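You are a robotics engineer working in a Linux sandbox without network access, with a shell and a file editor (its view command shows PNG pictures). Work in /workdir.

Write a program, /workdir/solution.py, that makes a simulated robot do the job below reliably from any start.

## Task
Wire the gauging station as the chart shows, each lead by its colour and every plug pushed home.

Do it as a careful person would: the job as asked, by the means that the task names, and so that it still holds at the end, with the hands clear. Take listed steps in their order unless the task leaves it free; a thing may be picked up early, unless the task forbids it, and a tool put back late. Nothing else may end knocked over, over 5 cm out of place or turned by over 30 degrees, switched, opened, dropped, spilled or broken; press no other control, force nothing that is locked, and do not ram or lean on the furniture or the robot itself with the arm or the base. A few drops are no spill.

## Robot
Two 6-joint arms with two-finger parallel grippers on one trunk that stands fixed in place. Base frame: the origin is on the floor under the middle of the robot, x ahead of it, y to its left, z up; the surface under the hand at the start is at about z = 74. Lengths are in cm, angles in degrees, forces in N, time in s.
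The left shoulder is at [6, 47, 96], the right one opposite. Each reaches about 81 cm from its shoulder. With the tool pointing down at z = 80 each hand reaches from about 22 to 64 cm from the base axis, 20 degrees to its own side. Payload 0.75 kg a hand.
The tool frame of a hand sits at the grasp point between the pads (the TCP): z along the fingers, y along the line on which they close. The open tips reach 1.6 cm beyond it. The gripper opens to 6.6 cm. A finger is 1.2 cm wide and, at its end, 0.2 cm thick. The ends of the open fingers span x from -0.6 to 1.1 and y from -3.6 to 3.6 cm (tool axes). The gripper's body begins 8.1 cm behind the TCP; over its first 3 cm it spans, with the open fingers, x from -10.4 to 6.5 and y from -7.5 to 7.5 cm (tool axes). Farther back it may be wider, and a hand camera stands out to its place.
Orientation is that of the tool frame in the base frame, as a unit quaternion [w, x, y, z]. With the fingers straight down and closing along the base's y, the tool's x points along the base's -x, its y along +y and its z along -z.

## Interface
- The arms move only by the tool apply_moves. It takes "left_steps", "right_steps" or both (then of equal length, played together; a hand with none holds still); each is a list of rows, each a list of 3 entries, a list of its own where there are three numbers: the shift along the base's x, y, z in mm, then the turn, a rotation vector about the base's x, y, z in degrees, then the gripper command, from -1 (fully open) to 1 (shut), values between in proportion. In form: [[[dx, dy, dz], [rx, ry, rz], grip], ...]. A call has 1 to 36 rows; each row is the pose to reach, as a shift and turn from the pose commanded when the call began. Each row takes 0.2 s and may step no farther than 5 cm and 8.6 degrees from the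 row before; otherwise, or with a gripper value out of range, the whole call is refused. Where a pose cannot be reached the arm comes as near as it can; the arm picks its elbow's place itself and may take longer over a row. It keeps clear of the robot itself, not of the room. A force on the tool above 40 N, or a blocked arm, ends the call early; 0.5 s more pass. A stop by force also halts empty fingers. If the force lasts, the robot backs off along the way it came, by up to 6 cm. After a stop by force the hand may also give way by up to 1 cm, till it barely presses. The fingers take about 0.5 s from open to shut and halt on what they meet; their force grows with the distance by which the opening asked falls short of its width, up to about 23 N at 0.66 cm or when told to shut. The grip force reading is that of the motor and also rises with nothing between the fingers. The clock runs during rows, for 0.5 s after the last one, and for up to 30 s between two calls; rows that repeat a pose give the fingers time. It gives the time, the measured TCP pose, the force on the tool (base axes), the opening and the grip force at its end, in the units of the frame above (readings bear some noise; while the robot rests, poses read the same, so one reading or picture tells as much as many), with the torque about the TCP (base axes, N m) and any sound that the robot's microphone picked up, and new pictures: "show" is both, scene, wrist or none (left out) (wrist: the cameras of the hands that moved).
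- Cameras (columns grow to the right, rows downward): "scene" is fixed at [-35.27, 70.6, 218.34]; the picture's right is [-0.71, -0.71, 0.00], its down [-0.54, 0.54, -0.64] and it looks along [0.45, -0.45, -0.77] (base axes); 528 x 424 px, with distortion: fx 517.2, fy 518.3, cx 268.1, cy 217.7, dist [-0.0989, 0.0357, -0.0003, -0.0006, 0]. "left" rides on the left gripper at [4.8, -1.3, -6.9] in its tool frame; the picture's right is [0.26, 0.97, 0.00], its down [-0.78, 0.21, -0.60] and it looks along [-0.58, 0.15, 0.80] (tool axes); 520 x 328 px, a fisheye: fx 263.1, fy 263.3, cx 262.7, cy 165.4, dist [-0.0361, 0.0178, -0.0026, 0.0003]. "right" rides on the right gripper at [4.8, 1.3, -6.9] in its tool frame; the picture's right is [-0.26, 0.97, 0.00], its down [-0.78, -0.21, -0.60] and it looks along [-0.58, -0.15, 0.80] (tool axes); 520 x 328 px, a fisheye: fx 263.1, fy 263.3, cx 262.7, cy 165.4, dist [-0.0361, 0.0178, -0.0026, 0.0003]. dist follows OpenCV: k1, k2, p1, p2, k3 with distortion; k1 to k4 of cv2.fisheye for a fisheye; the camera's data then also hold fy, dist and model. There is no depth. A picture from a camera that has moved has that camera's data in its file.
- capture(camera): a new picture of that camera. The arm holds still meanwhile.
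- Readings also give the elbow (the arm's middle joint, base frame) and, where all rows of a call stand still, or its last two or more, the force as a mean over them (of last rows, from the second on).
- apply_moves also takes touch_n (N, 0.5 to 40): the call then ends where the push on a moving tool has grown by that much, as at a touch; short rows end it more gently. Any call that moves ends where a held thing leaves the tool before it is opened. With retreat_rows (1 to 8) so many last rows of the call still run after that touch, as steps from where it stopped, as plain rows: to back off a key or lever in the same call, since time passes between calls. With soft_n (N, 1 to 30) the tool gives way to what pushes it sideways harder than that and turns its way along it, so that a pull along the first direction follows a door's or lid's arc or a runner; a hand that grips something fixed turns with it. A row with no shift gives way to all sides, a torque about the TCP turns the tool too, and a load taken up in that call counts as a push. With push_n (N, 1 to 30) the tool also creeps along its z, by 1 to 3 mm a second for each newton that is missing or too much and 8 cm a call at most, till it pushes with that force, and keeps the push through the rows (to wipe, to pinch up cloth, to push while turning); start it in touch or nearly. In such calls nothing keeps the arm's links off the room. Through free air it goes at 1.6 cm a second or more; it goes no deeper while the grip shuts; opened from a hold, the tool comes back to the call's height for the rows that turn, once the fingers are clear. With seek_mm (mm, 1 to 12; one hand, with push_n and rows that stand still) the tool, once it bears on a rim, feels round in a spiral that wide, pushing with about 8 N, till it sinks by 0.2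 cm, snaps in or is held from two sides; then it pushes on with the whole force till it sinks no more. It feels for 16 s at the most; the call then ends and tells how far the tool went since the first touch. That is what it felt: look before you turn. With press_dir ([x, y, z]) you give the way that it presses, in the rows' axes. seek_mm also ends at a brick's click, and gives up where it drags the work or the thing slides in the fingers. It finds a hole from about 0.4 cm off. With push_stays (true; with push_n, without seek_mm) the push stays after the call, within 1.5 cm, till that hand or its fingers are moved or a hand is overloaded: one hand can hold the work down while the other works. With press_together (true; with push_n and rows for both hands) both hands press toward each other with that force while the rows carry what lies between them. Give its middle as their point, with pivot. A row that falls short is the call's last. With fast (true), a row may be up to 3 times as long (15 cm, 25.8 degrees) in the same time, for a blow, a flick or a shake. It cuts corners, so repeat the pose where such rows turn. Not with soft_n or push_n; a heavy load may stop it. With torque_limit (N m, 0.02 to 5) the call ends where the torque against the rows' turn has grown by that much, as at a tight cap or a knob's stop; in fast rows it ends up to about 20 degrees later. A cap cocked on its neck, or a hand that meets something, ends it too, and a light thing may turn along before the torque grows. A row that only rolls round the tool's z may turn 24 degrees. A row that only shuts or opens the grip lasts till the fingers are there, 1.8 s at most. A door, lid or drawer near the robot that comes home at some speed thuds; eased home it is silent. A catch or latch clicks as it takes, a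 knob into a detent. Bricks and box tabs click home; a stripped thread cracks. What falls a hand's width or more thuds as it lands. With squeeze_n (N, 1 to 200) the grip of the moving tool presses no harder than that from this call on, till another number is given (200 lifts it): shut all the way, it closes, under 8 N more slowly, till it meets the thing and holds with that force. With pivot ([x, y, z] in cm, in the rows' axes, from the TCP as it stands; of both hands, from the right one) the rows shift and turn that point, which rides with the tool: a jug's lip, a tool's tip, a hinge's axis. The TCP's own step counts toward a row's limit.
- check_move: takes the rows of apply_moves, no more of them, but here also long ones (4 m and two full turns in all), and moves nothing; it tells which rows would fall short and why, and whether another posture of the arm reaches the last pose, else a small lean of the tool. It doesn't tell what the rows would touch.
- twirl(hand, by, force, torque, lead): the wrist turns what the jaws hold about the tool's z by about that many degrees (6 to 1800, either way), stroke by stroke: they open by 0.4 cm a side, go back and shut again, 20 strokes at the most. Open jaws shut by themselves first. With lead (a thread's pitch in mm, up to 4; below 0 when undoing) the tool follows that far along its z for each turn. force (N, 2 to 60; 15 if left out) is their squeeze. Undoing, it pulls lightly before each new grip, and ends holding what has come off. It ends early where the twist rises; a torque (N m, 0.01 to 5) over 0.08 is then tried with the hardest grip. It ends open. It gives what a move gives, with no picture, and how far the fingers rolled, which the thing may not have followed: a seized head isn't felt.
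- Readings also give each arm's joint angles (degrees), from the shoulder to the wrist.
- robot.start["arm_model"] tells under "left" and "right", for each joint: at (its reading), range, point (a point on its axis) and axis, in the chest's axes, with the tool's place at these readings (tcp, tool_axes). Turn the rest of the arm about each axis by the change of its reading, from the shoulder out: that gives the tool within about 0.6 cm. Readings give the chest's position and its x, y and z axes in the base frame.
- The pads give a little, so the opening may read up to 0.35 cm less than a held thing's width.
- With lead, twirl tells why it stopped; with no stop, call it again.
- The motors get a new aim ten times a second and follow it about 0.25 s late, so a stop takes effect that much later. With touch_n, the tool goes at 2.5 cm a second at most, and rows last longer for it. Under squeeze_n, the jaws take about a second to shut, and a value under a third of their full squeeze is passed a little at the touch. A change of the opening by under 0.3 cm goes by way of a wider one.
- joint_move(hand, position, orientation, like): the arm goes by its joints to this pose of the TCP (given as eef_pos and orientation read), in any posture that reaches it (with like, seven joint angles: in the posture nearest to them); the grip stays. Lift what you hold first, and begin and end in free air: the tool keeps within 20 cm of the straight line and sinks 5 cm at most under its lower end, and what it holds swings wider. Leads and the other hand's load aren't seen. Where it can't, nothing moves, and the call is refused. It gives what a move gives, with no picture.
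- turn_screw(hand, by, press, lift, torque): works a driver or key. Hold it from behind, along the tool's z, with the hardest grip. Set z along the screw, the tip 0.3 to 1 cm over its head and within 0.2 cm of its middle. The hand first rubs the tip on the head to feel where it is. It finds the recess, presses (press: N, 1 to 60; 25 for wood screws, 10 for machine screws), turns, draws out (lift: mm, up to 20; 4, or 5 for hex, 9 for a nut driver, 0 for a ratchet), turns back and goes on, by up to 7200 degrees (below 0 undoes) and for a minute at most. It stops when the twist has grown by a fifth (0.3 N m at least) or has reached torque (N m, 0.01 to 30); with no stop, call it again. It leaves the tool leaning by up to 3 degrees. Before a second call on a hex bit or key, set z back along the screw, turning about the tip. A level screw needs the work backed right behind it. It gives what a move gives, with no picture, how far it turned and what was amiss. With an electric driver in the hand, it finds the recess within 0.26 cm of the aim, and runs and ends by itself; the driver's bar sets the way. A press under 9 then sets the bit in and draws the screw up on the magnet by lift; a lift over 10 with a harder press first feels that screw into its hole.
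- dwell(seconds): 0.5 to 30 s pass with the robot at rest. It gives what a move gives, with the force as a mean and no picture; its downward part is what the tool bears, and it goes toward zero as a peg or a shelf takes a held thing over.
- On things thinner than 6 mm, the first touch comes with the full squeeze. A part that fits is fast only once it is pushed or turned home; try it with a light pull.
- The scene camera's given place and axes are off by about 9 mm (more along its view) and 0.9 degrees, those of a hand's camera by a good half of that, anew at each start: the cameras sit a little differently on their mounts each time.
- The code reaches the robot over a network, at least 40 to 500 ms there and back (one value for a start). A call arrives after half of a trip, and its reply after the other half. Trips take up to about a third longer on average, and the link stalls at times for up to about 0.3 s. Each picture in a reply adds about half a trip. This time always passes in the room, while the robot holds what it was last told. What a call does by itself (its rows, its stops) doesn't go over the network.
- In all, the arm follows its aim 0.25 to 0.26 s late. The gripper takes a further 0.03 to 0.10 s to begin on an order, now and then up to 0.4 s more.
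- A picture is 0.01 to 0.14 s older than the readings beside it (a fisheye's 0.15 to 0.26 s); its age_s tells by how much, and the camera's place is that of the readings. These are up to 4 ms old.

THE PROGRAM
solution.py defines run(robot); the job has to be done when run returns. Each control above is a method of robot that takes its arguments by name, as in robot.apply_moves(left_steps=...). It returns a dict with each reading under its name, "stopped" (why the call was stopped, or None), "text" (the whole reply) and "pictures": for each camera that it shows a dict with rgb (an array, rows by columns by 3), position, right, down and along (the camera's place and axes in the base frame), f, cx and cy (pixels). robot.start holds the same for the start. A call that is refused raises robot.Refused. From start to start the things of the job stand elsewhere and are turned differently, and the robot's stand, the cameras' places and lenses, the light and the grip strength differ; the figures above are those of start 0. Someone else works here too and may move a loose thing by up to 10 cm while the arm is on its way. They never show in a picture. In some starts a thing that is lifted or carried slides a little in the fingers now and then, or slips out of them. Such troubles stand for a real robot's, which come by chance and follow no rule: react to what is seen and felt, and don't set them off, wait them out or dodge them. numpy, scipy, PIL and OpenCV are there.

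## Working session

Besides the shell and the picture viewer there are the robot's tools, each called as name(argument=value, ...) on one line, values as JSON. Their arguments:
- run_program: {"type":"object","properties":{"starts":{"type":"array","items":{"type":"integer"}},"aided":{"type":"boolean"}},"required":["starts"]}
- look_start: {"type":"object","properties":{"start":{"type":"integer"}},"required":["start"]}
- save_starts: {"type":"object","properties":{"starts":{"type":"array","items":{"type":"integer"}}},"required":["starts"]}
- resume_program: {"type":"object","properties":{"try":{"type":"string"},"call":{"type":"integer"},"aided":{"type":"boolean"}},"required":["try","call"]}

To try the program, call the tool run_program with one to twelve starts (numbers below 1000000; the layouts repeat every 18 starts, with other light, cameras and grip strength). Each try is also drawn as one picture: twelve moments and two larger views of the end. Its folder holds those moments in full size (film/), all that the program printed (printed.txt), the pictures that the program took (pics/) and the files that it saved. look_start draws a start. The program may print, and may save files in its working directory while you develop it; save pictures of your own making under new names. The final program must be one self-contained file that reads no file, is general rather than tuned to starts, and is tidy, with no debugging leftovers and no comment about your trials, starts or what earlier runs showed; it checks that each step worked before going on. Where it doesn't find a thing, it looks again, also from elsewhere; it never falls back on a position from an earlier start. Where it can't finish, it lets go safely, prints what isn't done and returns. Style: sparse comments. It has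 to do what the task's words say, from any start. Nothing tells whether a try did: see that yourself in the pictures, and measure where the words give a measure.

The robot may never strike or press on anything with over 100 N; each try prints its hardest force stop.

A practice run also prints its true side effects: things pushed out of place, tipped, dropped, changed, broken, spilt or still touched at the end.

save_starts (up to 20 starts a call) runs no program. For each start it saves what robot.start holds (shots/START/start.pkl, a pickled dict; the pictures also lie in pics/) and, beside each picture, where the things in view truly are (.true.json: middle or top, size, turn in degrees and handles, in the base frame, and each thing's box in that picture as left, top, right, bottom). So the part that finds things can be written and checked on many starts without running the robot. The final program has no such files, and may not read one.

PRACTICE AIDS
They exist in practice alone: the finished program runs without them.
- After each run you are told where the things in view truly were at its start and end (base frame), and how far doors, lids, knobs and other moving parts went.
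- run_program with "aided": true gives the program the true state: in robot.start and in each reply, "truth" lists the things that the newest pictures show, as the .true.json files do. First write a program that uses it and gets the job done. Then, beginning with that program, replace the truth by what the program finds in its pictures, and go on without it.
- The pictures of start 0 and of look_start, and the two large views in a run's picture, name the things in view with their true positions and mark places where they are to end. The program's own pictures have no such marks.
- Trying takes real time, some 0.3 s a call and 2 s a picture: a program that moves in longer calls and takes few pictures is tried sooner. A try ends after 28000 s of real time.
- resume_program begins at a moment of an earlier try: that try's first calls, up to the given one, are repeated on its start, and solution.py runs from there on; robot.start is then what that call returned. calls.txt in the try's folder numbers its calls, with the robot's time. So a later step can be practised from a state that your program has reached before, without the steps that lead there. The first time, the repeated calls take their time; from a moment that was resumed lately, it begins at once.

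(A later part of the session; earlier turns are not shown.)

```bash
cd /workdir && cat src/d_socket.py src/e_finger.py src/f_arm.py
```

```text
# Sockets. A socket's frame sits on the face of its box, with x into the hole.

DISC, RIM = 0.8, 1.0


def face_points(pos, frame, across, up):
    """Points of a face as an upright picture seen from the front."""
    return pos - np.asarray(across)[None, :, None] * frame[:, 1] + np.asarray(up)[::-1, None, None] * frame[:, 2]


def ring_likeness(view, places, frame, scale=1.0):
    """How much brighter than its dark disc the rim is, in most directions."""
    spokes = circle(0, scale, 16) @ frame.T

    def at(radius):
        points = places[:, None] + radius * spokes
        return np.log(view.sample(view.grey, points) + 8), view.sample(view.free, points) > 0.99

    (rim, rim_seen), (disc, disc_seen) = at((DISC + RIM) / 2), at(0.75 * DISC)
    seen = rim_seen & disc_seen
    contrast = np.clip(rim - disc, -0.3, 0.45) * seen
    return contrast.sum(1) / np.maximum(seen.sum(1), 9) / 0.45


def fit_ring(view, pos, frame, spread, reaches=(3, 2, 1.5)):
    """Refines a socket's place on the edge between disc and rim; returns it and the share that fits."""
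    model = circle(0, DISC, 48)
    prior = (pos, frame, np.r_[spread, 1e-4, 1e-4, 1e-4])
    for reach in reaches:
        pixels = view.project(pos + model @ frame.T)
        along = unit(np.roll(pixels, -1, 0) - np.roll(pixels, 1, 0))
        normals = along[:, ::-1] * [1, -1]
        normals *= np.sign((normals * (pixels - pixels.mean(0))).sum(1))[:, None]
        offsets = np.linspace(-reach - 0.5, reach + 0.5, int(4 * reach) + 3)
        line = pixels[:, None] + normals[:, None] * offsets[:, None]
        inner, outer = (pick(view.smooth, line + s * normals[:, None]).mean(axis=2) for s in (-0.7, 0.7))
        gaps, found = edge_offsets(outer - inner, offsets, np.exp(-0.5 * (offsets / reach) ** 2) / (inner + 30))
        weights = ramp(found / (inner.min(axis=1) + 10), 0.05, 0.25) * (pick(view.free, pixels) > 0.99)
        pos, _, misses = pose_step(view, pos, frame, model, normals, gaps, 4 * weights, prior)
    return pos, float(((np.abs(misses) < 0.6) * ramp(weights, 0.1, 0.5)).mean())


def find_rings(view, ahead=55.0):
    """Socket-like rings on faces that look toward the robot from about that far ahead."""
    step = 0.12
    across, up = np.arange(-45, 45, step), np.arange(-7, 7, step)
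    plane = face_points(np.array([ahead, view.pos[1], BENCH + 4]), np.eye(3), across, up)
    front = np.log(view.sample(view.grey, plane) + 8)
    free = cv2.erode(view.sample(view.free, plane), np.ones((13, 13), np.uint8)) > 0.99
    radii = np.hypot(*np.meshgrid(*[np.arange(-11, 12) * step] * 2))
    scales = (0.72, 0.82, 0.92, 1.03, 1.15, 1.3)
    scores = []
    for scale in scales:
        rim = np.exp(-0.5 * ((radii / scale - (DISC + RIM) / 2) / 0.06) ** 2)
        disc = radii / scale < DISC - 0.12
        scores.append(cv2.filter2D(front, -1, (rim / rim.sum() - disc / disc.sum()).astype(np.float32)))
    rings = []
    for spot in map(tuple, peaks(np.max(scores, axis=0) * free, 8, 0.2)[:60]):
        scale = scales[np.argmax([s[spot] for s in scores])]
        pos = view.pos + (plane[spot] - view.pos) / scale
        if ring_likeness(view, pos[None], np.eye(3))[0] > 0.4:
            pos, score = fit_ring(view, pos, np.eye(3), (3, 3, 3), (2, 1.5, 1.5))
            if score > 0.7:
                rings.append((pos, score))
    return rings


# Fingers, in the tool's frame, with y counted outward from the pad

def prism(rows):
    """A convex part from rows of x, z, inner y and outer y."""
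    rows = np.asarray(rows, float)
    return np.r_[rows[:, [0, 2, 1]], rows[:, [0, 3, 1]]]


BLADE = prism([(-0.2, 1.6, 0, 0.2), (0.78, 1.6, 0, 0.17), (1.82, -3.5, 0.5, 2.38), (-2.62, -5.15, 0.66, 2.38)])
KNUCKLE = prism([(1.77 + x, z - 5.15, 0.5, 2.55) for _, x, z in circle(0, 1.0, 12)])
FINGER_BASE = prism([(2.0, -5.3, 0.5, 2.55), (2.6, -8.1, 0.6, 2.2), (-1.4, -7.2, 0.8, 2.5), (-2.5, -5.5, 0.7, 2.5)])


def both_fingers(part, width, sides=(1, -1)):
    return [(part + width / 2 * Y) * [1, side, 1] for side in sides]


def finger_mask(view, width, sides=(1, -1)):
    """Where the fingers hide the room, for a view that is placed in the tool's frame."""
    mask = np.zeros(view.grey.shape, np.uint8)
    for part, margin in ((BLADE, 5), (KNUCKLE, 13), (FINGER_BASE, 13)):
        for cloud in both_fingers(part, width, sides):
            polygon = [np.round(outline(view, np.zeros(3), np.eye(3), cloud)[1]).astype(np.int32)]
            cv2.fillPoly(mask, polygon, 1)
            cv2.polylines(mask, polygon, True, 1, margin)
    return mask


def blade_outline(view, pos, frame, width, origin):
    knuckles = [outline(view, pos, frame, cloud - origin)[3] for cloud in both_fingers(KNUCKLE, width)]
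    blades = [outline(view, pos, frame, cloud - origin) for cloud in both_fingers(BLADE, width)]
    model, pixels, normals = (np.concatenate([blade[k] for blade in blades]) for k in range(3))
    keep = (model + origin)[:, 2] > -3.2
    keep &= ~inside(knuckles[0], pixels, 6) & ~inside(knuckles[1], pixels, 6) & (pick(view.free, pixels) > 0.99)
    return model[keep], pixels[keep], normals[keep]


def fit_mount(view, width):
    """Where a camera truly sits on its tool, from the fingers' edges; the view is placed in the tool's frame."""
    light = np.log(view.smooth.mean(axis=2) + 10)
    model, _, normals = blade_outline(view, view.pos, np.eye(3), width, view.pos)
    across = np.arange(-1.35, 1.36, 0.15)
    places = view.pos + grid(across, across, np.arange(-2.6, 2.61, 0.2)) @ view.frame.T
    pixels = view.project(places[:, None] + model[::3])
    contrast = pick(light, pixels + 4 * normals[::3]) - pick(light, pixels - 4 * normals[::3])
    pos, frame = places[np.argmax(np.clip(contrast, -0.3, 0.6).sum(1))], np.eye(3)
    prior = (view.pos, np.eye(3), [0.6] * 3 + [0.006] * 3)
    for reach in (7, 5, 3, 2, 2):
        model, pixels, normals = blade_outline(view, pos, frame, width, view.pos)
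        offsets = np.linspace(-reach - 0.5, reach + 0.5, 4 * reach + 3)
        line = pixels[:, None] + normals[:, None] * offsets[:, None]
        inner, outer = (pick(view.grey, line + s * normals[:, None]) for s in (-0.8, 0.8))
        gaps, found = edge_offsets(outer - inner, offsets, np.exp(-0.5 * (offsets / reach) ** 2))
        weights = ramp(found, 4, 20)
        pos, frame, misses = pose_step(view, pos, frame, model, normals, gaps, 0.3 * weights, prior)
    return view.pos + (view.pos - pos) @ frame, frame.T @ view.frame, float(((np.abs(misses) < 1.5) * weights).mean())
# Arms. Joints: shoulder turn and lift, elbow, forearm roll, wrist bend, tool roll.

UPPER_ARM, FOREARM, WRIST, ELBOW_KINK = 30.594, 30.0, 20.0, np.radians(11.31)
JOINT_RANGE = np.radians([(-175, 175), (-104, 70), (2, 178), (-175, 175), (-105, 126), (-175, 175)])
STICTION = np.radians([0.1, 0.6, 0.4, 0.2, 0.2, 0.3])
FULL_OPENING = 6.6


def shoulder(hand):
    return np.array([6.0, 47.0 * SIDE[hand], 96.0])


def linkage(hand, q):
    """The tool's place and frame, and each joint's axis and a point on it."""
    swung = about_z(q[0])
    elbow = shoulder(hand) + UPPER_ARM * (swung @ about_y(q[1] + ELBOW_KINK))[:, 2]
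    forearm = swung @ about_y(q[1] + q[2])
    wrist = elbow + FOREARM * forearm[:, 2]
    rolled = forearm @ about_z(q[3])
    frame = rolled @ about_y(q[4]) @ about_z(q[5])
    axes = np.array([Z, swung[:, 1], swung[:, 1], forearm[:, 2], rolled[:, 1], frame[:, 2]])
    points = np.array([shoulder(hand), shoulder(hand), elbow, wrist, wrist, wrist])
    return wrist + WRIST * frame[:, 2], frame, axes, points


def joints_for(hand, pos, frame):
    """The elbow-up posture for a pose; the elbow is straight where the pose is out of reach."""
    wrist = pos - WRIST * frame[:, 2] - shoulder(hand)
    span = min(np.linalg.norm(wrist), UPPER_ARM + FOREARM - 1e-3)
    swing = np.arctan2(wrist[1], wrist[0])
    lift = (np.arctan2(np.hypot(wrist[0], wrist[1]), wrist[2])
            - np.arccos((UPPER_ARM ** 2 + span ** 2 - FOREARM ** 2) / (2 * UPPER_ARM * span)))
    bend = np.arccos((span ** 2 - UPPER_ARM ** 2 - FOREARM ** 2) / (2 * UPPER_ARM * FOREARM))
    rest = (about_z(swing) @ about_y(lift + bend)).T @ frame
    return np.array([swing, lift - ELBOW_KINK, bend + ELBOW_KINK, np.arctan2(rest[1, 2], rest[0, 2]),
                     np.arccos(np.clip(rest[2, 2], -1, 1)), np.arctan2(rest[2, 1], -rest[2, 0])])


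class Arm:
    """An arm's state, with what has been learnt of its joints' offsets and its camera's mount."""

    def __init__(self, hand, readings):
        self.hand, self.grip = hand, -1.0
        self.offsets, self.lag = np.zeros(6), np.zeros(6)
        self.read(readings)
        view = View(readings['pictures'][hand])
        pos, frame = linkage(hand, self.joints)[:2]
        self.given_mount = self.measured_mount = self.mount = ((view.pos - pos) @ frame, frame.T @ view.frame)
        self.mount_fits = []

    def read(self, readings):
        sign = -SIDE[self.hand]
        q = np.radians(readings[self.hand + '_joint angles'])[[0, 1, 3, 4, 5, 6]] * [sign, 1, 1, sign, 1, sign]
        pos, frame, axes, points = linkage(self.hand, q)
        told = Rotation.from_quat(np.roll(readings[self.hand + '_orientation'], -1)).as_matrix()
        jac = np.r_[np.cross(axes, pos - points).T, 8 * axes.T]
        miss = np.r_[readings[self.hand + '_eef_pos'] - pos, 8 * turn_of(told @ frame.T)]
        self.joints = q + np.linalg.solve(jac.T @ jac + 50 * np.eye(6), jac.T @ miss)
        self.width = readings[self.hand + '_width']

    @property
    def pose(self):
        return linkage(self.hand, self.joints + self.offsets)[:2]

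    def open_to(self, width):
        self.grip = float(1 - 2 * width / FULL_OPENING)

    def place(self, view):
        pos, frame = linkage(self.hand, view.joints + self.offsets)[:2]
        view.pos, view.frame = pos + frame @ self.mount[0], frame @ self.mount[1]

    def view(self, picture):
        view = View(picture)
        view.hand, view.joints, view.marks = self.hand, self.joints, {}
        if len(self.mount_fits) < 5 and self.width > 6:
            self.measure_mount(view)
        view.free = view.round * (1 - finger_mask(view.placed(*self.mount), self.width))
        self.place(view)
        return view

    def measure_mount(self, view):
        pos, frame, score = fit_mount(view.placed(*self.given_mount), self.width)
        if score > 0.75:
            self.mount_fits.append(np.r_[pos, turn_of(frame @ self.given_mount[1].T)])
            fit = np.median(self.mount_fits, axis=0)
            self.measured_mount = self.mount = (fit[:3], turn(fit[3:]) @ self.given_mount[1])

    def strain(self, pos, frame):
        """0 for an easy posture, rising to 1 at the limits of the arm."""
        q = joints_for(self.hand, pos, frame) - self.offsets
        room = np.degrees(np.minimum(q - JOINT_RANGE[:, 0], JOINT_RANGE[:, 1] - q)).min()
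        return max((25 - room) / 21, (50 - np.degrees(q[2] - ELBOW_KINK)) / 34, (35 - np.degrees(q[4])) / 25, 0)

    def route(self, stops, stride):
        """Joint readings along straight lines through these poses; the tool rolls the way that its range allows."""
        route = [self.joints + self.offsets]
        for pos, frame in stops:
            start, first = linkage(self.hand, route[-1])[:2]
            normal = np.cross(first[:, 2], frame[:, 2])
            tilt = unit(normal) * np.arctan2(np.linalg.norm(normal), first[:, 2] @ frame[:, 2])
            short = turn_of((turn(tilt) @ first).T @ frame)[2]
            legs = []
            for roll in (short, short - np.copysign(2 * np.pi, short)):
                swing = np.degrees(np.hypot(roll, np.linalg.norm(tilt)))
                shares = np.linspace(0, 1, int(max(np.linalg.norm(pos - start) / stride, swing / 6)) + 2)
                legs.append([joints_for(self.hand, start + s * (pos - start), turn(s * tilt) @ first @ about_z(s * roll))
                             for s in shares])
            route += min(legs, key=lambda leg: np.abs(np.diff(leg, axis=0)[:, 5]).max() > 1.5 * np.pi)[1:]
        return [q - self.offsets for q in route[1:]]

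    def rows(self, route):
        """Rows for a route, with each joint's aim led by its stiction."""
        pos0, frame0 = linkage(self.hand, self.joints + self.lag)[:2]
        rows, lead, before = [], self.lag, self.joints
        for q in route:
            lead = np.clip(lead + 4 * (q - before), -STICTION, STICTION)
            pos, frame = linkage(self.hand, q + lead)[:2]
            rows.append([(10 * (pos - pos0)).tolist(), np.degrees(turn_of(frame @ frame0.T)).tolist(), self.grip])
            before = q
        self.aim, self.lead = q + lead, lead
        return rows

    def arrive(self, readings):
        before = self.joints
        self.read(readings)
        slid = ramp(np.abs(self.joints - before), np.radians(0.5), np.radians(2))
        behind = np.clip(self.aim - self.joints, -STICTION, STICTION)
        self.lag = np.zeros(6) if readings['stopped'] else behind + slid * (self.lead - behind)


class Body:
    """The robot's two arms, moved in true coordinates."""

    def __init__(self, robot):
        self.robot = robot
        self.arms = {hand: Arm(hand, robot.start) for hand in HANDS}
        self.sounds = []

    def call(self, rows, **options):
        reply = self.robot.apply_moves(**{hand + '_steps': steps for hand, steps in rows.items()}, **options)
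        self.sounds += re.findall(r'\w+', ' '.join(re.findall(r'^heard: (.*)', reply['text'], re.MULTILINE)))
        return reply

    def move(self, stops, stride=2.7, rest=1):
        """Takes each hand through its list of poses; False if something stopped it."""
        routes = {hand: self.arms[hand].route(poses, stride) or [self.arms[hand].joints] for hand, poses in stops.items()}
        count = max(map(len, routes.values())) + rest
        for part in np.array_split(range(count), -(-count // 27)):
            reply = self.call({hand: self.arms[hand].rows([route[min(k, len(route) - 1)] for k in part])
                               for hand, route in routes.items()})
            for hand in routes:
                self.arms[hand].arrive(reply)
            if reply['stopped']:
                return False
        return True

    def set_opening(self, hand, width):
        self.arms[hand].open_to(width)
        return self.move({hand: []}, rest=3)

    def press(self, hand, way, force, **options):
        arm = self.arms[hand]
        still = [[[0, 0, 0], [0, 0, 0], arm.grip]] * (2 if options else 7)
        arm.read(self.call({hand: still}, push_n=force, press_dir=way.tolist(), **options))
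        arm.lag = np.zeros(6)

    def look(self, hand):
        return self.arms[hand].view(self.robot.capture(camera=hand)['pictures'][hand])
```

```bash
cd /workdir && cat src/g_station.py src/h_chart.py src/i_survey.py
```

```text
# Lettering

@functools.lru_cache(None)
def letters(text):
    sheet = Image.new('L', (50 * len(text) + 40, 100))
    ImageDraw.Draw(sheet).text((10, 10), text, 255, ImageFont.load_default(60), stroke_width=2)
    ink = np.array(sheet.crop(sheet.getbbox()), np.float32) / 255
    return cv2.resize(ink, None, fx=0.6 if len(text) > 1 else 0.52, fy=0.5, interpolation=cv2.INTER_AREA)


def lettering(across, up, text, middle, height, widest):
    """The ink of a line of text, sampled as face_points samples a face."""
    ink = letters(text)
    scale = max(ink.shape[0] / height, ink.shape[1] / widest)
    pixels = np.stack(np.meshgrid((across - middle[0]) * scale, (middle[1] - up[::-1]) * scale), -1)
    return pick(ink, pixels + (np.array(ink.shape[::-1]) - 1) / 2)


def detail(image, fine, coarse):
    return cv2.GaussianBlur(image, (0, 0), fine) - cv2.GaussianBlur(image, (0, 0), coarse)


def correlation(image, seen, pattern, least_seen):
    """Normalised correlation of a pattern with the seen part of an image, at each shift."""
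    seen, pattern = seen.astype(np.float32), pattern.astype(np.float32)
    image, ones = (image - image.mean()) * seen, np.ones_like(pattern)
    count, i, ii, p, pp, ip = (cv2.matchTemplate(a, b, cv2.TM_CCORR) for a, b in (
        (seen, ones), (image, ones), (image ** 2, ones), (seen, pattern), (seen, pattern ** 2), (image, pattern)))
    count = np.maximum(count, 1)
    spread = np.sqrt(np.maximum((ii - i * i / count) * (pp - p * p / count), 0)) + 0.02 * count
    return (ip - i * p / count) / spread * (count >= least_seen * pattern.size)


# The station. A box's frame sits on its face at the height of the sockets, with x into the box.

SOCKET_HEIGHT = BENCH + 4.0
FIXTURE, AMPLIFIER, HAND_KEY, PRINTER = BOXES = ('PROBE FIXTURE', 'GAUGE AMPLIFIER', 'HAND KEY', 'SLIP PRINTER')
SOCKETS = {(FIXTURE, 'A'): 6.0, (FIXTURE, 'B'): 0.0, (FIXTURE, 'C'): -6.0,
           (AMPLIFIER, '1'): 10.72, (AMPLIFIER, '2'): 5.36, (AMPLIFIER, '3'): 0.0,
           (AMPLIFIER, 'KEY'): -5.36, (AMPLIFIER, 'PRINT'): -10.72, (HAND_KEY, 'KEY'): 0.0, (PRINTER, 'DATA'): 0.0}
SOLIDS = {FIXTURE: [((0, -10, -4), (11, 10, 3)), ((2.5, -7.5, 3), (11, 7.5, 9)), ((1, -12.6, -4), (10, 12.6, -3.2))],
          AMPLIFIER: [((0, -13.8, -4), (10, 13.8, 7)), ((1, -16.4, -4), (9, 16.4, -3.2)),
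                      ((11, -35, -4), (40, 35, 33))],
          HAND_KEY: [((0, -3, -4), (6, 3, 4)), ((1, -5.6, -4), (5, 5.6, -3.2))],
          PRINTER: [((0, -5, -4), (13, 5, 4.5)), ((2, -4, 4.5), (13, 4, 9)), ((1, -7.6, -4), (12, 7.6, -3.2))]}


class Station:
    def __init__(self, boxes):
        self.boxes, self.seated = boxes, {}

    def box(self, name):
        x, y, yaw = self.boxes[name]
        return np.array([x, y, SOCKET_HEIGHT]), about_z(yaw)

    def socket(self, socket):
        pos, frame = self.box(socket[0])
        return pos + SOCKETS[socket] * frame[:, 1], frame

    def in_front(self, distance, y, z, yaw, pitch):
        """A tool's pose so far in front of the row of boxes."""
        pos, frame = self.box(AMPLIFIER)
        x = pos[0] - (distance + (y - pos[1]) * frame[1, 0]) / frame[0, 0]
        return np.array([x, y, z]), tool_frame(heading(frame[:, 0]) + yaw, pitch)

    def distance(self, points):
        """How far in front of the row."""
        pos, frame = self.box(AMPLIFIER)
        return (pos - points) @ frame[:, 0]

    def clearance(self, points):
        """How far the points are from the nearest box or seated plug; below 0 inside."""
        least = np.full(points.shape[:-1], np.inf)
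        for name, solids in SOLIDS.items():
            pos, frame = self.box(name)
            local = (points - pos) @ frame
            for low, high in solids:
                least = np.minimum(least, box_distance(local, low, high))
        for pos, frame in map(self.socket, self.seated):
            least = np.minimum(least, box_distance((points - pos) @ frame, (-4.2, -0.8, -0.8), (0, 0.8, 0.8)))
        return least

    def on_bench(self, points):
        pos, frame = self.box(AMPLIFIER)
        local = (points - pos) @ frame
        free = (np.abs(local[..., 0] + 17) < 22) & (np.abs(local[..., 1] + 3) < 55)
        close = free & (local[..., 0] > -1)
        free[close] = self.clearance(points[close] + 0.5 * Z) > 0.4
        return free


def label_scores(view, pos, frame):
    """How well the print over a ring reads as each socket's label."""
    across, up = np.arange(-2.8, 2.81, 0.1), np.arange(0.8, 3.11, 0.1)
    scores = np.full(len(SOCKETS), -1.0)
    for tilt in (-0.1, 0, 0.1):
        points = face_points(pos, frame @ turn(tilt * X), across, up)
        tile, seen = detail(view.sample(view.grey, points), 0.6, 2.5), view.sample(view.free, points) > 0.99
        for k, (box, text) in enumerate(SOCKETS):
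            ink = detail(lettering(across, up, text, (0, 1.95), 1.35, 4.05), 1.1, 2.5)[3:-3, 4:-4]
            scores[k] = max(scores[k], correlation(tile, seen, -ink if box == AMPLIFIER else ink, 0.9).max())
    return scores


def name_sockets(view):
    """Marks the sockets whose labels can be read in a view; gives their rough places."""
    best = {}
    for pos, _ in find_rings(view):
        scores = label_scores(view, pos, np.eye(3))
        second, first = np.sort(scores)[-2:]
        socket = list(SOCKETS)[scores.argmax()]
        if first > max(0.6, second + 0.06, best.get(socket, (0,))[0]):
            best[socket] = (first, pos)
    view.marks.update({socket: view.project(pos) for socket, (_, pos) in best.items()})
    return {socket: pos for socket, (_, pos) in best.items()}


def spot_socket(view, pos, frame, doubt):
    """Finds a socket's ring near where it should be; gives its place and how much of it fits."""
    sight = unit(pos - view.pos)
    steps = np.arange(-doubt, doubt + 0.01, 0.1)
    places = pos + grid((0,), steps, steps) @ frame.T
    likeness = ring_likeness(view, places, frame)
    if likeness.max() < 0.25 or sight @ frame[:, 0] < 0.3:
        return pos, 0.0
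    return fit_ring(view, places[likeness.argmax()], frame, (doubt, 1, 1), (2, 1.5, 1.5))


def adjust(arms, station, plugs, views, doubts):
    """Fits joint offsets, camera mounts, boxes and plugs' places to the views' marks.

    doubts: the pixel misses that still count as good, round by round.
    """
    ends = np.cumsum([0] + [12] * len(arms) + [3] * (len(station.boxes) + len(plugs)))
    slots = dict(zip([*arms, *station.boxes, *plugs], map(slice, ends[:-1], ends[1:])))
    for doubt in doubts:
        terms = [view_terms(arms[view.hand], station, view, slots, ends[-1], doubt) for view in views if view.marks]
        terms += prior_terms(arms, station, plugs, slots, np.eye(ends[-1]))
        jac, miss = (np.concatenate([term[k] for term in terms]) for k in range(2))
        step = np.linalg.solve(jac.T @ jac + 1e-3 * np.eye(ends[-1]), jac.T @ miss)
        for hand, arm in arms.items():
            own = step[slots[hand]]
            arm.offsets = arm.offsets + own[:6]
            arm.mount = (arm.mount[0] + own[6:9], turn(own[9:]) @ arm.mount[1])
        for name in station.boxes:
            station.boxes[name] = station.boxes[name] + step[slots[name]]
        for plug in plugs:
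            plug.pos = plug.pos + step[slots[plug]]
        for view in views:
            arms[view.hand].place(view)


def view_terms(arm, station, view, slots, size, doubt):
    _, frame, axes, pivots = linkage(arm.hand, view.joints + arm.offsets)
    points = np.array([station.socket(mark)[0] if mark in SOCKETS else mark.pos for mark in view.marks])
    pixels = view.project(points)
    slopes = (view.project(points[:, None] + 1e-3 * np.eye(3)) - pixels[:, None]).transpose(0, 2, 1) / 1e-3
    motion = np.zeros((len(points), size, 3))
    for row, mark, point in zip(motion, view.marks, points):
        row[slots[arm.hand]] = -np.r_[np.cross(axes, point - pivots), frame.T, np.cross(frame.T, point - view.pos)]
        if mark in SOCKETS:
            row[slots[mark[0]]] = X, Y, np.cross(Z, point - station.box(mark[0])[0])
        else:
            row[slots[mark]] = np.eye(3)
    jac = (slopes @ motion.transpose(0, 2, 1)).reshape(-1, size)
    miss = np.array(list(view.marks.values())) - pixels
    spread = np.array([0.3 if mark in SOCKETS else 0.6 for mark in view.marks])
    spread *= max(1, doubt / 2) * (1 + (np.linalg.norm(miss, axis=1) / doubt) ** 2)
    play = jac[:, slots[arm.hand]][:, :6] * np.radians(0.12)
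    whiten = np.linalg.inv(np.linalg.cholesky(np.diag(np.repeat(spread, 2) ** 2) + play @ play.T))
    return whiten @ jac, whiten @ miss.ravel()


def prior_terms(arms, station, plugs, slots, eye):
    terms = []
    for hand, arm in arms.items():
        pos, frame = arm.measured_mount
        away = np.r_[arm.offsets, arm.mount[0] - pos, turn_of(arm.mount[1] @ frame.T)]
        spread = np.r_[np.radians([1.2, 1.2, 1.2, 3, 3, 3]), [0.05] * 3, [0.004] * 3]
        terms.append((eye[slots[hand]] / spread[:, None], -away / spread))
    for plug in plugs:
        terms.append((eye[slots[plug]][2:] / 0.12, [(LYING - plug.pos[2]) / 0.12]))
    first = next(iter(station.boxes))
    for name in list(station.boxes)[1:]:
        (pos0, frame), pos = station.box(first), station.box(name)[0]
        rows0, rows = eye[slots[first]], eye[slots[name]]
        out_of_row = frame[:2, 0] @ (rows - rows0)[:2] + (pos - pos0) @ frame[:, 1] * rows0[2]
        terms.append((np.array([out_of_row / 0.5, (rows - rows0)[2] / 0.01]),
                      [(pos0 - pos) @ frame[:, 0] / 0.5, (station.boxes[first] - station.boxes[name])[2] / 0.01]))
    return terms


# The chart: five rows, each a coloured lead between two cells that name a box and a socket

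CHART_LEAN = np.radians(30)
CHART_ROWS = 4.88 * np.arange(2, -3, -1)
CHART_CELLS = [(side * 13.3, row) for row in CHART_ROWS for side in (-1, 1)]


@functools.lru_cache(None)
def chart_pattern(step):
    """What is dark on and around any such chart."""
    across, up = np.arange(-23, 23.01, 0.1), np.arange(-14, 18.51, 0.1)
    u, v = np.meshgrid(across, up[::-1])
    ink = lettering(across, up, 'GAUGING STATION: LEADS', (-0.55, 14.55), 2.05, 37.3)
    ink += 0.5 * ((np.abs(u) > 21) | (v > 16.8))
    for row in CHART_ROWS:
        ink += 0.8 * (np.abs(v - row) < np.where(np.abs(u) > 5.8, 0.75, 0.4)) * (np.abs(u) < 7)
        ink += 0.4 * (np.abs(v - row - 1.35) < 0.65) * (np.abs(u) < 3)
        ink += 0.35 * (np.abs(v - row - 1.25) < 0.5) * (np.abs(np.abs(u) - 13.3) < 5.4)
        ink += 0.5 * (np.abs(v - row + 0.72) < 1.0) * (np.abs(np.abs(u) - 13.3) < 1.0)
    return -detail(ink.astype(np.float32), 4, 14)[::step, ::step]


def find_chart(view, station):
    """The middle of the chart's middle row, its frame and how well it matches."""
    origin, facing = station.box(AMPLIFIER)
    across, up = np.arange(-55, 55, 0.4), np.arange(-24, 26, 0.4)
    light = view.rgb.min(axis=2)

    def trial(depth, yaw, lean):
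        frame = facing @ about_z(yaw) @ about_y(CHART_LEAN + lean)
        middle = origin + depth * facing[:, 0] + 18 * Z
        points = face_points(middle, frame, across, up)
        match = correlation(detail(view.sample(light, points), 0.7, 3.5), view.sample(view.free, points) > 0.99,
                            chart_pattern(4), 0.6)
        row, col = np.unravel_index(match.argmax(), match.shape)
        return points[row, col] - 23 * frame[:, 1] - 18.5 * frame[:, 2], frame, float(match.max())

    best = max(grid(np.arange(10, 36, 3), (-0.2, 0, 0.2), (0,)), key=lambda p: trial(*p)[2])
    for scale in (1, 0.5, 0.25):
        for step in np.diag([1.5, 0.1, 0.05]) * scale:
            best = max((best, best - step, best + step), key=lambda p: trial(*p)[2])
    return trial(*best)


def read_chart(view, pos, frame):
    """How well each cell names each socket and each row shows each colour; NaN where hidden."""
    cells, rows = np.zeros((len(CHART_CELLS), len(SOCKETS))), np.zeros((len(CHART_ROWS), len(COLOURS)))
    across = np.arange(-6, 6.01, 0.15)
    lines = ((0, 1.25, 1.15, 10.8, 0.3), (1, -0.72, 2.1, 10.8, 0.7))
    for scores, (u, v) in zip(cells, CHART_CELLS):
        for part, level, height, widest, weight in lines:
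            up = level + np.arange(-0.5 * height - 0.7, 0.5 * height + 0.71, 0.15)
            points = face_points(pos, frame, u + across, v + up)
            tile, seen = detail(view.sample(view.grey, points), 0.6, 3), view.sample(view.free, points) > 0.99
            if seen[4:-4, 8:-8].mean() < 0.9:
                scores[:] = np.nan
            for k, socket in enumerate(SOCKETS):
                ink = detail(lettering(across, up, socket[part], (0, level), height, widest), 1.3, 3)
                scores[k] += weight * correlation(tile, seen, -ink[4:-4, 5:-5], 0.7).max()
    for scores, v in zip(rows, CHART_ROWS):
        points = face_points(pos, frame, np.arange(-6, 6.1, 0.5), v + np.arange(-0.4, 0.41, 0.2))
        seen = (view.sample(view.free, points) > 0.99).all(axis=0)
        shares = [view.sample(view.colour(c), points).max(axis=0) @ seen / max(seen.sum(), 1) for c in COLOURS[:-1]]
        scores[:] = np.append(shares, 0.6 - 2 * max(shares)) if seen.sum() > 8 else np.nan
    return cells, rows


def sure_choice(readings, least):
    """The best one-to-one choice over several readings, or None if it is in doubt."""
    readings = np.array(readings)
    counts = np.isfinite(readings).sum(axis=0)
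    scores = np.nansum(readings, axis=0) / np.maximum(counts, 1)
    rows, choice = linear_sum_assignment(-scores)
    chosen = scores[rows, choice]
    by_swap = chosen[:, None] + chosen - scores[:, choice] - scores[:, choice].T + np.eye(len(rows))
    return choice if (chosen < least).sum() <= 1 and by_swap.min() > 0.04 else None


def wiring_of(readings):
    """The two sockets of each colour, or None while the chart has not been read for sure."""
    if not readings:
        return None
    cells, rows = (sure_choice([reading[k] for reading in readings], 0.25) for k in range(2))
    if cells is None or rows is None:
        return None
    return {COLOURS[c]: [list(SOCKETS)[k] for k in pair] for c, pair in zip(rows, cells.reshape(-1, 2))}


# The survey: boxes, chart, and the arms' own errors

class Unfinished(Exception):
    pass


def look_from(body, left, right):
    body.move({'left': [left], 'right': [right]}, rest=2)
    return [body.look(hand) for hand in HANDS]


def find_station(body):
    """Finds the four boxes by their sockets' labels; gives the station and the views taken."""
    views, guesses = [], {name: [] for name in BOXES}
    stands = [(35, 24, -10), (35, 2, -34), (36, 36, -22), (36, 13, -46), (28, 20, -16), (28, 0, -38)]
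    for count, (x, *ys) in enumerate(stands):
        for view in look_from(body, *[(np.array([x, y, 89.0]), tool_frame(0, 45)) for y in ys]):
            views.append(view)
            for socket, pos in name_sockets(view).items():
                guesses[socket[0]].append(pos - SOCKETS[socket] * Y)
        if count and all(guesses.values()) and all(sum(len(v.marks) for v in views if v.hand == h) > 4 for h in HANDS):
            station = Station({name: np.append(np.median(guesses[name], axis=0)[:2], 0) for name in BOXES})
            adjust(body.arms, station, [], views, (60, 30, 15, 8, 4, 2, 2))
            return station, views
    raise Unfinished('the boxes were not found')


def mark_sockets(view, station, doubt):
    for socket in SOCKETS:
        view.marks.pop(socket, None)
        pos, frame = station.socket(socket)
        if np.linalg.norm(pos - view.pos) < 42 and view.sample(view.free, pos[None])[0] > 0.99:
            found, score = spot_socket(view, pos, frame, doubt)
            if score > 0.85:
                view.marks[socket] = view.project(found)


def mark_plugs(views, station):
    """Marks the plugs that show in two or more views."""
    sightings = {}
    for view in views:
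        for plug in find_plugs(view, COLOURS, station.on_bench, 1.0):
            if plug.score > 0.75:
                same = [p for p in sightings if p.colour == plug.colour and np.linalg.norm(p.pos - plug.pos) < 3]
                sightings.setdefault(same[0] if same else plug, []).append((view, view.project(plug.pos)))
    plugs = [plug for plug, seen in sightings.items() if len(seen) > 1]
    for plug in plugs:
        for view, pixel in sightings[plug]:
            view.marks[plug] = pixel
    return plugs


def calibrate(body, station, views):
    """Adds views from both sides and fits the arms and the station to all of them."""
    for yaw, *ys in ((55, 11, -36), (-55, 26, -14)):
        for view in look_from(body, *[station.in_front(16, y, 88, yaw, 25) for y in ys]):
            name_sockets(view)
            views.append(view)
    adjust(body.arms, station, [], views, (30, 15, 8, 4, 2))
    for view in views:
        mark_sockets(view, station, 1.0)
    adjust(body.arms, station, [], views, (8, 4, 2))
    plugs = mark_plugs(views, station)
    adjust(body.arms, station, plugs, views, (15, 8, 4, 2, 2))


def read_wiring(body, station, views):
    readings = []

    def read(view):
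        pos, frame, match = find_chart(view, station)
        if match > 0.5:
            readings.append(read_chart(view, pos, frame))

    for view in views:
        read(view)
    for distance, left, right, pitch in ((20, 8, -22, 54), (16, 20, -10, 58), (26, 2, -32, 52), (16, 12, -26, 44)):
        poses = [station.in_front(distance, y, 106, -0.9 * (y - station.box(AMPLIFIER)[0][1]), pitch)
                 for y in (left, right)]
        for view in look_from(body, *poses):
            read(view)
        wiring = wiring_of(readings)
        if wiring:
            return wiring
    raise Unfinished('the chart could not be read')
```

```bash
cd /workdir && cat src/j_plan.py src/k_hand.py src/l_job.py
```

```text
# Choosing a grip

PAD = np.array([0.3, 0.0, 1.2])
HOME = -1.0
CARRY_HEIGHT, TRAVEL_HEIGHT = BENCH + 7.3, BENCH + 16.5
LEAST_ROOM = 0.45


@functools.lru_cache(None)
def hand_points(width):
    """Points over the gripper and the wrist, in the tool's frame."""
    blade = np.concatenate([np.linspace(BLADE[a], BLADE[b], 7) for a, b in ((1, 6), (0, 7), (0, 3), (5, 6), (6, 7))])
    rail = grid(np.linspace(-3, 3, 5), np.linspace(-7.6, 7.6, 13), (-7.2, -8.7, -10.2))
    bracket = grid(np.linspace(-11.2, -4, 6), np.linspace(-2.6, 2.6, 4), (-9.3, -13.5))
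    camera = grid((4.5, 6.8), np.linspace(-3.4, 3.4, 5), (-6.3, -8.5, -11))
    wrist = np.concatenate([circle(z, 4.5, 12)[:, ::-1] for z in (-12, -15, -18, -21, -24)])
    return np.concatenate([*both_fingers(np.r_[blade, KNUCKLE, FINGER_BASE], width), rail, bracket, camera, wrist])


def room_at(station, pos, frame, width):
    points = pos + hand_points(width) @ frame.T
    return station.clearance(points[station.distance(points) < 7]).min(initial=2.5)


def pose_cost(arm, station, poses, width):
    """How awkward these tool poses are; infinite where one is out of reach or too near a box."""
    strain = max(arm.strain(*pose) for pose in poses)
    room = min(room_at(station, *pose, width) for pose in poses) if strain < 1 else 0
    return 2 * strain ** 2 + 2 * max(1.3 - room, 0) ** 2 if room > LEAST_ROOM else np.inf


class Grip:
    """A way to take a plug: the tool is turned from it by skew, leans back by pitch and sideways by roll."""

    def __init__(self, hand, pitch, roll, skew=0):
        self.hand, self.pitch, self.roll, self.skew = hand, pitch, roll, skew
        self.askew = abs((skew + 90) % 180 - 90)
        self.opening, self.tip_height, self.shift = 2.7 + self.askew / 40, 0.35, -0.15

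    def pose(self, plug, raised=0.0):
        yaw = heading(plug.axis) + self.skew
        frame = tool_frame(yaw, self.pitch, self.roll)
        up = -tool_frame(yaw, 0, self.roll)[:, 2]
        lowest = ((grid((-0.2, 0.78), (-0.9, 0.9), (1.6,)) - PAD) @ frame[2]).min()
        rise = (self.tip_height - BODY_HALF[2] - lowest) / up[2]
        return plug.pos + self.shift * plug.axis + (rise + raised) * up - frame @ PAD, frame

    def hover(self, plug):
        pos, frame = self.pose(plug, 2.0)
        return pos - 2.6 * frame[:, 2], frame

    def held(self, plug):
        """The plug as it should lie in the shut fingers, in the tool's frame."""
        pos, frame = self.pose(plug)
        lying = tool_frame(180 * (self.skew > 90), self.pitch).T
        return Plug(plug.colour, (plug.pos - pos) @ frame * [1, 0, 1], lying)

    def cost(self, arm, station, plug):
        poses = [self.pose(plug), self.pose(plug, 2.0), self.hover(plug)]
        return 0.6 * (self.roll / 20) ** 2 + (self.askew / 25) ** 2 + pose_cost(arm, station, poses, self.opening)


def holding(held, pos, frame):
    """The tool's pose that puts a held plug at this pose."""
    tool = frame @ held.frame.T
    return pos - tool @ held.pos, tool


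def facing(held, socket_pose, roll, gap, aside=(0, 0)):
    """The tool's pose that leaves this gap between a held plug's pin and a socket."""
    pos, frame = socket_pose
    return holding(held, pos + frame @ np.r_[-PIN_TIP - gap, aside], frame @ turn(np.radians(roll) * X))


def best_insertion(arm, station, held, socket):
    """The cost and the roll about the pin of the easiest way into a socket."""
    def cost(roll):
        poses = [facing(held, station.socket(socket), roll, gap) for gap in (HOME, 4)]
        overdriven = arm.strain(*facing(held, station.socket(socket), roll, HOME - 0.8))
        return 0.5 * (roll / 20) ** 2 + pose_cost(arm, station, poses, 2.4) if overdriven < 1 else np.inf

    return min((cost(roll), roll) for roll in range(-24, 25, 6))


def short_turn(arm, first, second):
    """Whether the wrist can go from one pose to another by the smaller turn."""
    poses = [(first[0] + s * (second[0] - first[0]), turn(s * turn_of(second[1] @ first[1].T)) @ first[1])
             for s in np.linspace(0, 1, 5)]
    return np.abs(np.diff([joints_for(arm.hand, *pose)[5] for pose in poses])).max() < np.pi


def cheapest(options):
    cost, choice = min(options, key=lambda option: option[0], default=(np.inf, None))
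    return (cost, choice) if np.isfinite(cost) else (np.inf, None)


def direct_grip(arms, station, plug, socket):
    """The cost and the grip of the easiest way to bring a plug straight into a socket."""
    options = []
    for (hand, arm), pitch in itertools.product(arms.items(), range(16, 41, 4)):
        grips = [Grip(hand, pitch, roll) for roll in range(-28, 29, 7)]
        cost, grip = cheapest((grip.cost(arm, station, plug), grip) for grip in grips)
        if grip:
            held = grip.held(plug)
            more, roll = best_insertion(arm, station, held, socket)
            if short_turn(arm, grip.pose(plug), facing(held, station.socket(socket), roll, 4)):
                options.append((cost + more + 0.5 * ((pitch - 24) / 12) ** 2, grip))
    return cheapest(options)


def any_grip(arms, station, plug):
    """The easiest grip that lifts a plug at all."""
    grips = [Grip(hand, pitch, roll, skew + behind) for hand in arms for pitch in (12, 24, 36)
             for roll in range(-28, 29, 14) for skew in range(-40, 41, 20) for behind in (0, 180)]
    return cheapest((grip.cost(arms[grip.hand], station, plug), grip) for grip in grips)[1]


def resting_pose(arms, station, arm, held, socket):
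    """The tool's pose that lays a held plug down where it is easy to take again."""
    plug, goal = held.carried(*arm.pose), station.socket(socket)[0]
    spots = []
    for distance, aside, swing in grid((9, 13, 17, 21), (0, 4, 8), (0, -30, 30, -60, 60, -90, 90)):
        y = plug.pos[1] + np.copysign(aside, goal[1] - plug.pos[1])
        spot = Plug(plug.colour, station.in_front(distance, y, LYING + 0.15, 0, 0)[0],
                    about_z(np.radians(heading(plug.axis) + swing)))
        pose = holding(held, spot.pos, spot.frame)
        effort = (swing / 50) ** 2 + (np.linalg.norm((spot.pos - plug.pos)[:2]) / 8) ** 2 + 3 * (spot.pos[0] < 31)
        spots.append((effort + pose_cost(arm, station, [pose], 2.7) + 5 * (not short_turn(arm, arm.pose, pose)), spot, pose))
    options = []
    for effort, spot, pose in sorted(spots, key=lambda entry: entry[0]):
        if effort > cheapest(options)[0]:
            break
        options.append((effort + min(direct_grip(arms, station, spot, socket)[0], 8), pose))
    return cheapest(options)[1]
# Handling one plug

HELD_WIDTH = (1.2, 1.62)
LOOK_GAP = 3.8


class Seat:
    """How a held plug goes into a socket, as one arm has measured it."""

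    def __init__(self, hand, held, target, roll):
        self.hand, self.held, self.target, self.roll = hand, held, target, roll
        self.way = target[1][:, 0]

    def pose(self, gap, aside=(0, 0)):
        return facing(self.held, self.target, self.roll, gap, aside)

    def gap(self, plug):
        return (self.target[0] - plug.pos) @ self.way - PIN_TIP


class Hand:
    def __init__(self, name, body, station):
        self.name, self.body, self.station, self.arm = name, body, station, body.arms[name]
        self.held = None

    def move(self, poses, stride=2.0):
        return self.body.move({self.name: poses}, stride)

    def overhead(self, pos, frame):
        return np.append(pos[:2], max(pos[2], TRAVEL_HEIGHT)), frame

    def travel(self, pose, opening):
        """Takes the empty hand over the boxes to a pose, and the other one out of its way."""
        other = HANDS[self.name == 'left']
        parked = np.array([30, 50 * SIDE[other], 100]), tool_frame(-30 * SIDE[other], 10)
        self.arm.open_to(opening)
        stops = [self.overhead(*self.arm.pose), self.overhead(*pose), pose]
        return self.body.move({self.name: stops, other: [self.overhead(*self.body.arms[other].pose), parked]})

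    def let_go(self):
        """Opens the fingers and draws them out and up."""
        if self.arm.grip > 0.4:
            self.body.set_opening(self.name, max(self.arm.width + 1.0, 2.5))
        self.held = None
        pos, frame = self.arm.pose
        back = pos - 2.6 * frame[:, 2], frame
        self.move([back, self.overhead(*back)])

    def holds(self):
        return self.held is not None and self.arm.width > 1.0

    def take(self, plug, grip):
        """Lowers the fingers round a plug and shuts them; higher up if they catch a cord too."""
        if not (self.move([grip.pose(plug, 1.6)], 1.2) and self.move([grip.pose(plug)], 0.6)):
            return False
        if self.arm.pose[0][2] - grip.pose(plug)[0][2] > 0.6:
            return False
        self.body.set_opening(self.name, 0)
        if HELD_WIDTH[1] < self.arm.width < 2.5:
            self.body.set_opening(self.name, self.arm.width + 0.5)
            grip.tip_height += 0.35
            self.move([grip.pose(plug, 0.8), grip.pose(plug)], 0.6)
            self.body.set_opening(self.name, 0)
        if HELD_WIDTH[0] < self.arm.width < HELD_WIDTH[1]:
            self.held = grip.held(plug)
        return self.holds()

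    def raised(self, pose):
        """A pose that keeps the held plug over the other leads and away from the boxes."""
        plug = self.held.carried(*pose)
        back = max(8 - self.station.distance(plug.pos), 0) * self.station.box(AMPLIFIER)[1][:, 0]
        return pose[0] - back + (CARRY_HEIGHT - plug.pos[2]) * Z, pose[1]

    def carry(self, pose):
        pos, frame = self.arm.pose
        return self.move([(pos + 1.5 * Z, frame), self.raised((pos, frame)), self.raised(pose), pose]) and self.holds()

    def lay_down(self, socket):
        pose = resting_pose(self.body.arms, self.station, self.arm, self.held, socket)
        if pose and self.carry((pose[0] + 1.2 * Z, pose[1])):
            self.move([pose], 0.6)

    def look_pose(self, seat):
        """From here the camera sees the socket between the fingers."""
        return seat.pose(LOOK_GAP, (0.75 * self.arm.mount[0][1], 0))

    def planned_seat(self, socket):
        cost, roll = best_insertion(self.arm, self.station, self.held, socket)
        return Seat(self.name, self.held, self.station.socket(socket), roll) if np.isfinite(cost) else None

    def measure_held(self, view):
        view = view.placed(*self.arm.mount)
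        view.free = view.round * (1 - finger_mask(view, self.arm.width, (np.sign(self.arm.mount[0][1]),)))
        plug = refit_plug(view, self.held, np.arange(-1.2, 1.3, 0.15), np.arange(-0.6, 0.5, 0.15),
                          (0.4, 0.03, 0.25, 0.02, 0.15, 0.04))
        if plug.score > 0.5:
            self.held = plug
        return plug.score > 0.5

    def line_up(self, socket):
        """Measures the held plug and the socket's ring in one picture."""
        for last in (False, False, True):
            view = self.body.look(self.name)
            seat = self.measure_held(view) and self.planned_seat(socket)
            if not seat:
                return None
            found, score = spot_socket(view, *seat.target, 0.7)
            if score > 0.55:
                seat.target = found, seat.target[1]
            if last or score > 0.55 and near(self.arm.pose, self.look_pose(seat), 2.0, 8):
                return seat
            if not (self.move([self.look_pose(seat)], 1.0) and self.holds()):
                return None

    def push_home(self, seat, **options):
        """Pushes the plug in; True if it snapped and lies deep."""
        heard = len(self.body.sounds)
        self.body.press(self.name, seat.way, 14, **options)
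        if seat.gap(self.held.carried(*self.arm.pose)) < HOME + 0.6:
            self.body.press(self.name, seat.way, 14 if 'snap' in self.body.sounds[heard:] else 20)
        latch = [sound for sound in self.body.sounds[heard:] if sound in ('snap', 'pop')]
        return latch[-1:] == ['snap'] and seat.gap(self.held.carried(*self.arm.pose)) < HOME + 0.45

    def insert(self, socket):
        """Brings the held plug into a socket; gives its seat, or None."""
        seat = self.planned_seat(socket)
        if not (seat and self.carry(self.look_pose(seat))):
            return None
        for _ in range(3):
            seat = self.line_up(socket)
            if not seat:
                return None
            if all(self.move([seat.pose(gap)], 0.6) for gap in (1.9, 0.9, 0.3)) and self.push_home(seat, seek_mm=4):
                return seat
            pos, frame = self.arm.pose
            self.move([(pos - 2.5 * seat.way, frame), self.look_pose(seat)], 0.8)
            if not self.holds():
                return None
        return None

    def stand_out(self, seat):
        """How far a plug stands out of its socket; None if it is not there."""
        pos, frame = seat.pose(HOME)
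        self.travel((pos - 5 * frame[:, 2], frame), 3.2)
        plug = refit_plug(self.body.look(self.name), seat.held.carried(pos, frame), np.arange(-1.5, 0.4, 0.15),
                          (-0.2, 0, 0.2), (0.6, 0.15, 0.04, 0.1, 0.05, 0.05))
        return seat.gap(plug) - HOME if plug.score > 0.55 else None

    def push_again(self, seat, out):
        """Takes a plug where it sits and pushes it; True if it snapped."""
        pos, frame = seat.pose(HOME + out)
        snapped = False
        if self.travel((pos - 2.5 * frame[:, 2], frame), 2.7) and self.move([(pos, frame)], 0.8):
            self.body.set_opening(self.name, 0)
            self.held = seat.held
            snapped = self.holds() and self.push_home(seat)
        self.let_go()
        return snapped
# The job. A stand is the hands' distance from the boxes, spread, height, outward yaw and pitch.

STANDS = ((28, 18, 100, -30, 20), (20, 32, 100, -90, 0), (21, 21, 108, 0, 3),
          (12, 12, 95, 0, 0), (12, 30, 95, 20, 0), (22, 10, 95, 60, 0), (22, 28, 95, -60, 0))
MOST_STEPS, MOST_TRIES = 40, 7


class Job:
    def __init__(self, body, station, wiring):
        self.body, self.station, self.seated = body, station, station.seated
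        self.hands = {name: Hand(name, body, station) for name in HANDS}
        self.wiring = {colour: sorted(pair, key=lambda s: -station.socket(s)[0][1]) for colour, pair in wiring.items()}
        self.tries = dict.fromkeys(SOCKETS, 0)
        self.phantoms = []

    def open_sockets(self, colour):
        return [socket for socket in self.wiring[colour] if socket not in self.seated]

    def loose_plugs(self, view, colours):
        taken = [view.project(seat.held.carried(*seat.pose(HOME)).pos) for seat in self.seated.values()]
        return [plug for plug in find_plugs(view, colours, self.station.on_bench)
                if all(np.linalg.norm(view.project(plug.pos) - pixel) > 12 for pixel in taken)]

    def overview(self, stand):
        distance, spread, z, yaw, pitch = stand
        middle = self.station.box(AMPLIFIER)[0][1] + 2
        poses = [self.station.in_front(distance, middle + SIDE[hand] * spread, z, SIDE[hand] * yaw, pitch) for hand in HANDS]
        views = look_from(self.body, *[(np.append(max(pos[0], 22), pos[1:]), frame) for pos, frame in poses])
        colours = [colour for colour in COLOURS if self.open_sockets(colour)]
        plugs = [plug for view in views for plug in self.loose_plugs(view, colours)]
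        for plug in plugs:
            plug.merit -= 0.4 * sum(np.linalg.norm(plug.pos - pos) < 2 for pos in self.phantoms)
        return plugs

    def ends(self, plugs, colour, least):
        """The loose ends of a lead, each with its socket: left end to left socket."""
        sockets, ends = self.open_sockets(colour), []
        for plug in sorted(plugs, key=lambda p: -p.merit):
            if plug.colour == colour and plug.merit > least and all(np.linalg.norm(plug.pos - p.pos) > 2 for p in ends):
                ends.append(plug)
        ends = sorted(ends[:len(sockets)], key=lambda p: -p.pos[1])
        if len(ends) == 1:
            sockets.sort(key=lambda s: abs(self.station.socket(s)[0][1] - ends[0].pos[1]))
        pairs = list(zip(ends, sockets))
        # The end that pulls the lead along, rather than pushing it, goes first.
        return sorted(pairs, key=lambda pair: (self.tries[pair[1]], -max(
            np.linalg.norm(self.station.socket(pair[1])[0] - p.pos) * (p is not pair[0]) for p in ends)))

    def grip_for(self, pairs):
        for direct in (True, False):
            for plug, socket in pairs:
                grip = (direct_grip(self.body.arms, self.station, plug, socket)[1] if direct
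                        else any_grip(self.body.arms, self.station, plug))
                if grip and self.tries[socket] < MOST_TRIES:
                    return plug, socket, grip, direct
        return None

    def next_step(self):
        """Looks the bench over. A half-done lead comes first, then the one nearest the boxes."""
        plugs = []
        for count, stand in enumerate(STANDS):
            plugs += self.overview(stand)
            leads = {colour: self.ends(plugs, colour, 1.9 if count < 2 else 1.6) for colour in COLOURS}
            whole = [c for c, pairs in leads.items() if pairs and len(pairs) == len(self.open_sockets(c))]
            halves = [c for c in COLOURS if len(self.open_sockets(c)) == 1]
            if count == 0 and not set(halves or [c for c in COLOURS if self.open_sockets(c)]) <= set(whole):
                continue
            for colour in sorted(whole if count < 2 else filter(leads.get, leads), key=lambda c: (
                    min(self.tries[socket] for _, socket in leads[c]) // 3, len(self.open_sockets(c)),
                    min(self.station.distance(plug.pos) for plug, _ in leads[c]))):
                step = self.grip_for(leads[colour])
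                if step:
                    return step
        raise Unfinished('no loose plug is left that can be taken')

    def closer_look(self, hand, plug):
        view = self.body.look(hand.name)
        seen = [p for p in self.loose_plugs(view, [plug.colour])
                if np.linalg.norm(p.pos - plug.pos) < (12 if p.merit > 2.1 else 2.5)]
        if not seen:
            self.phantoms.append(plug.pos)
            return None
        plug = min(seen, key=lambda p: np.linalg.norm(p.pos - plug.pos))
        sight = plug.pos - view.pos
        plug.pos = plug.pos + sight / sight[2] * 0.5 * max(LYING - plug.pos[2], -0.15)
        return plug

    def step(self, plug, socket, grip, direct):
        """Takes one plug to its socket or, if no grip allows that, to a better place on the bench."""
        hand = self.hands[grip.hand]
        if self.tries[socket]:
            grip.shift += (0.4, 0, -0.4)[self.tries[socket] % 3]
            grip.opening -= 0.3
        self.tries[socket] += 1
        for _ in range(3):
            plug = hand.travel(grip.hover(plug), grip.opening) and self.closer_look(hand, plug)
            if not plug:
                break
            if not np.isfinite(grip.cost(hand.arm, self.station, plug)):
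                step = self.grip_for([(plug, socket)])
                if not step:
                    break
                grip, direct = step[2:]
                hand = self.hands[grip.hand]
            if near(hand.arm.pose, grip.hover(plug), 2.0, 15):
                seat = hand.take(plug, grip) and direct and hand.insert(socket)
                if seat:
                    self.seated[socket] = seat
                elif hand.holds():
                    hand.lay_down(socket)
                break
        hand.let_go()

    def inspect(self):
        """Looks at every seated plug, and pushes home those that stand out."""
        for socket, seat in sorted(self.seated.items(), key=lambda item: -item[1].target[0][1]):
            hand = self.hands[seat.hand]
            out = hand.stand_out(seat)
            if out is None or out > 0.35 and not hand.push_again(seat, out):
                del self.seated[socket]

    def finish(self):
        for _ in range(MOST_STEPS):
            if len(self.seated) == len(SOCKETS):
                self.inspect()
                if len(self.seated) == len(SOCKETS):
                    return
            self.step(*self.next_step())
        raise Unfinished('too many tries')

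    def clear_hands(self):
        for hand in self.hands.values():
            if hand.holds():
                hand.lay_down(next(s for s in self.wiring[hand.held.colour] if s not in self.seated))
            hand.let_go()
        self.body.move({name: [self.station.in_front(22, 25 * SIDE[name] - 5, 102, 0, 5)] for name in HANDS})
```

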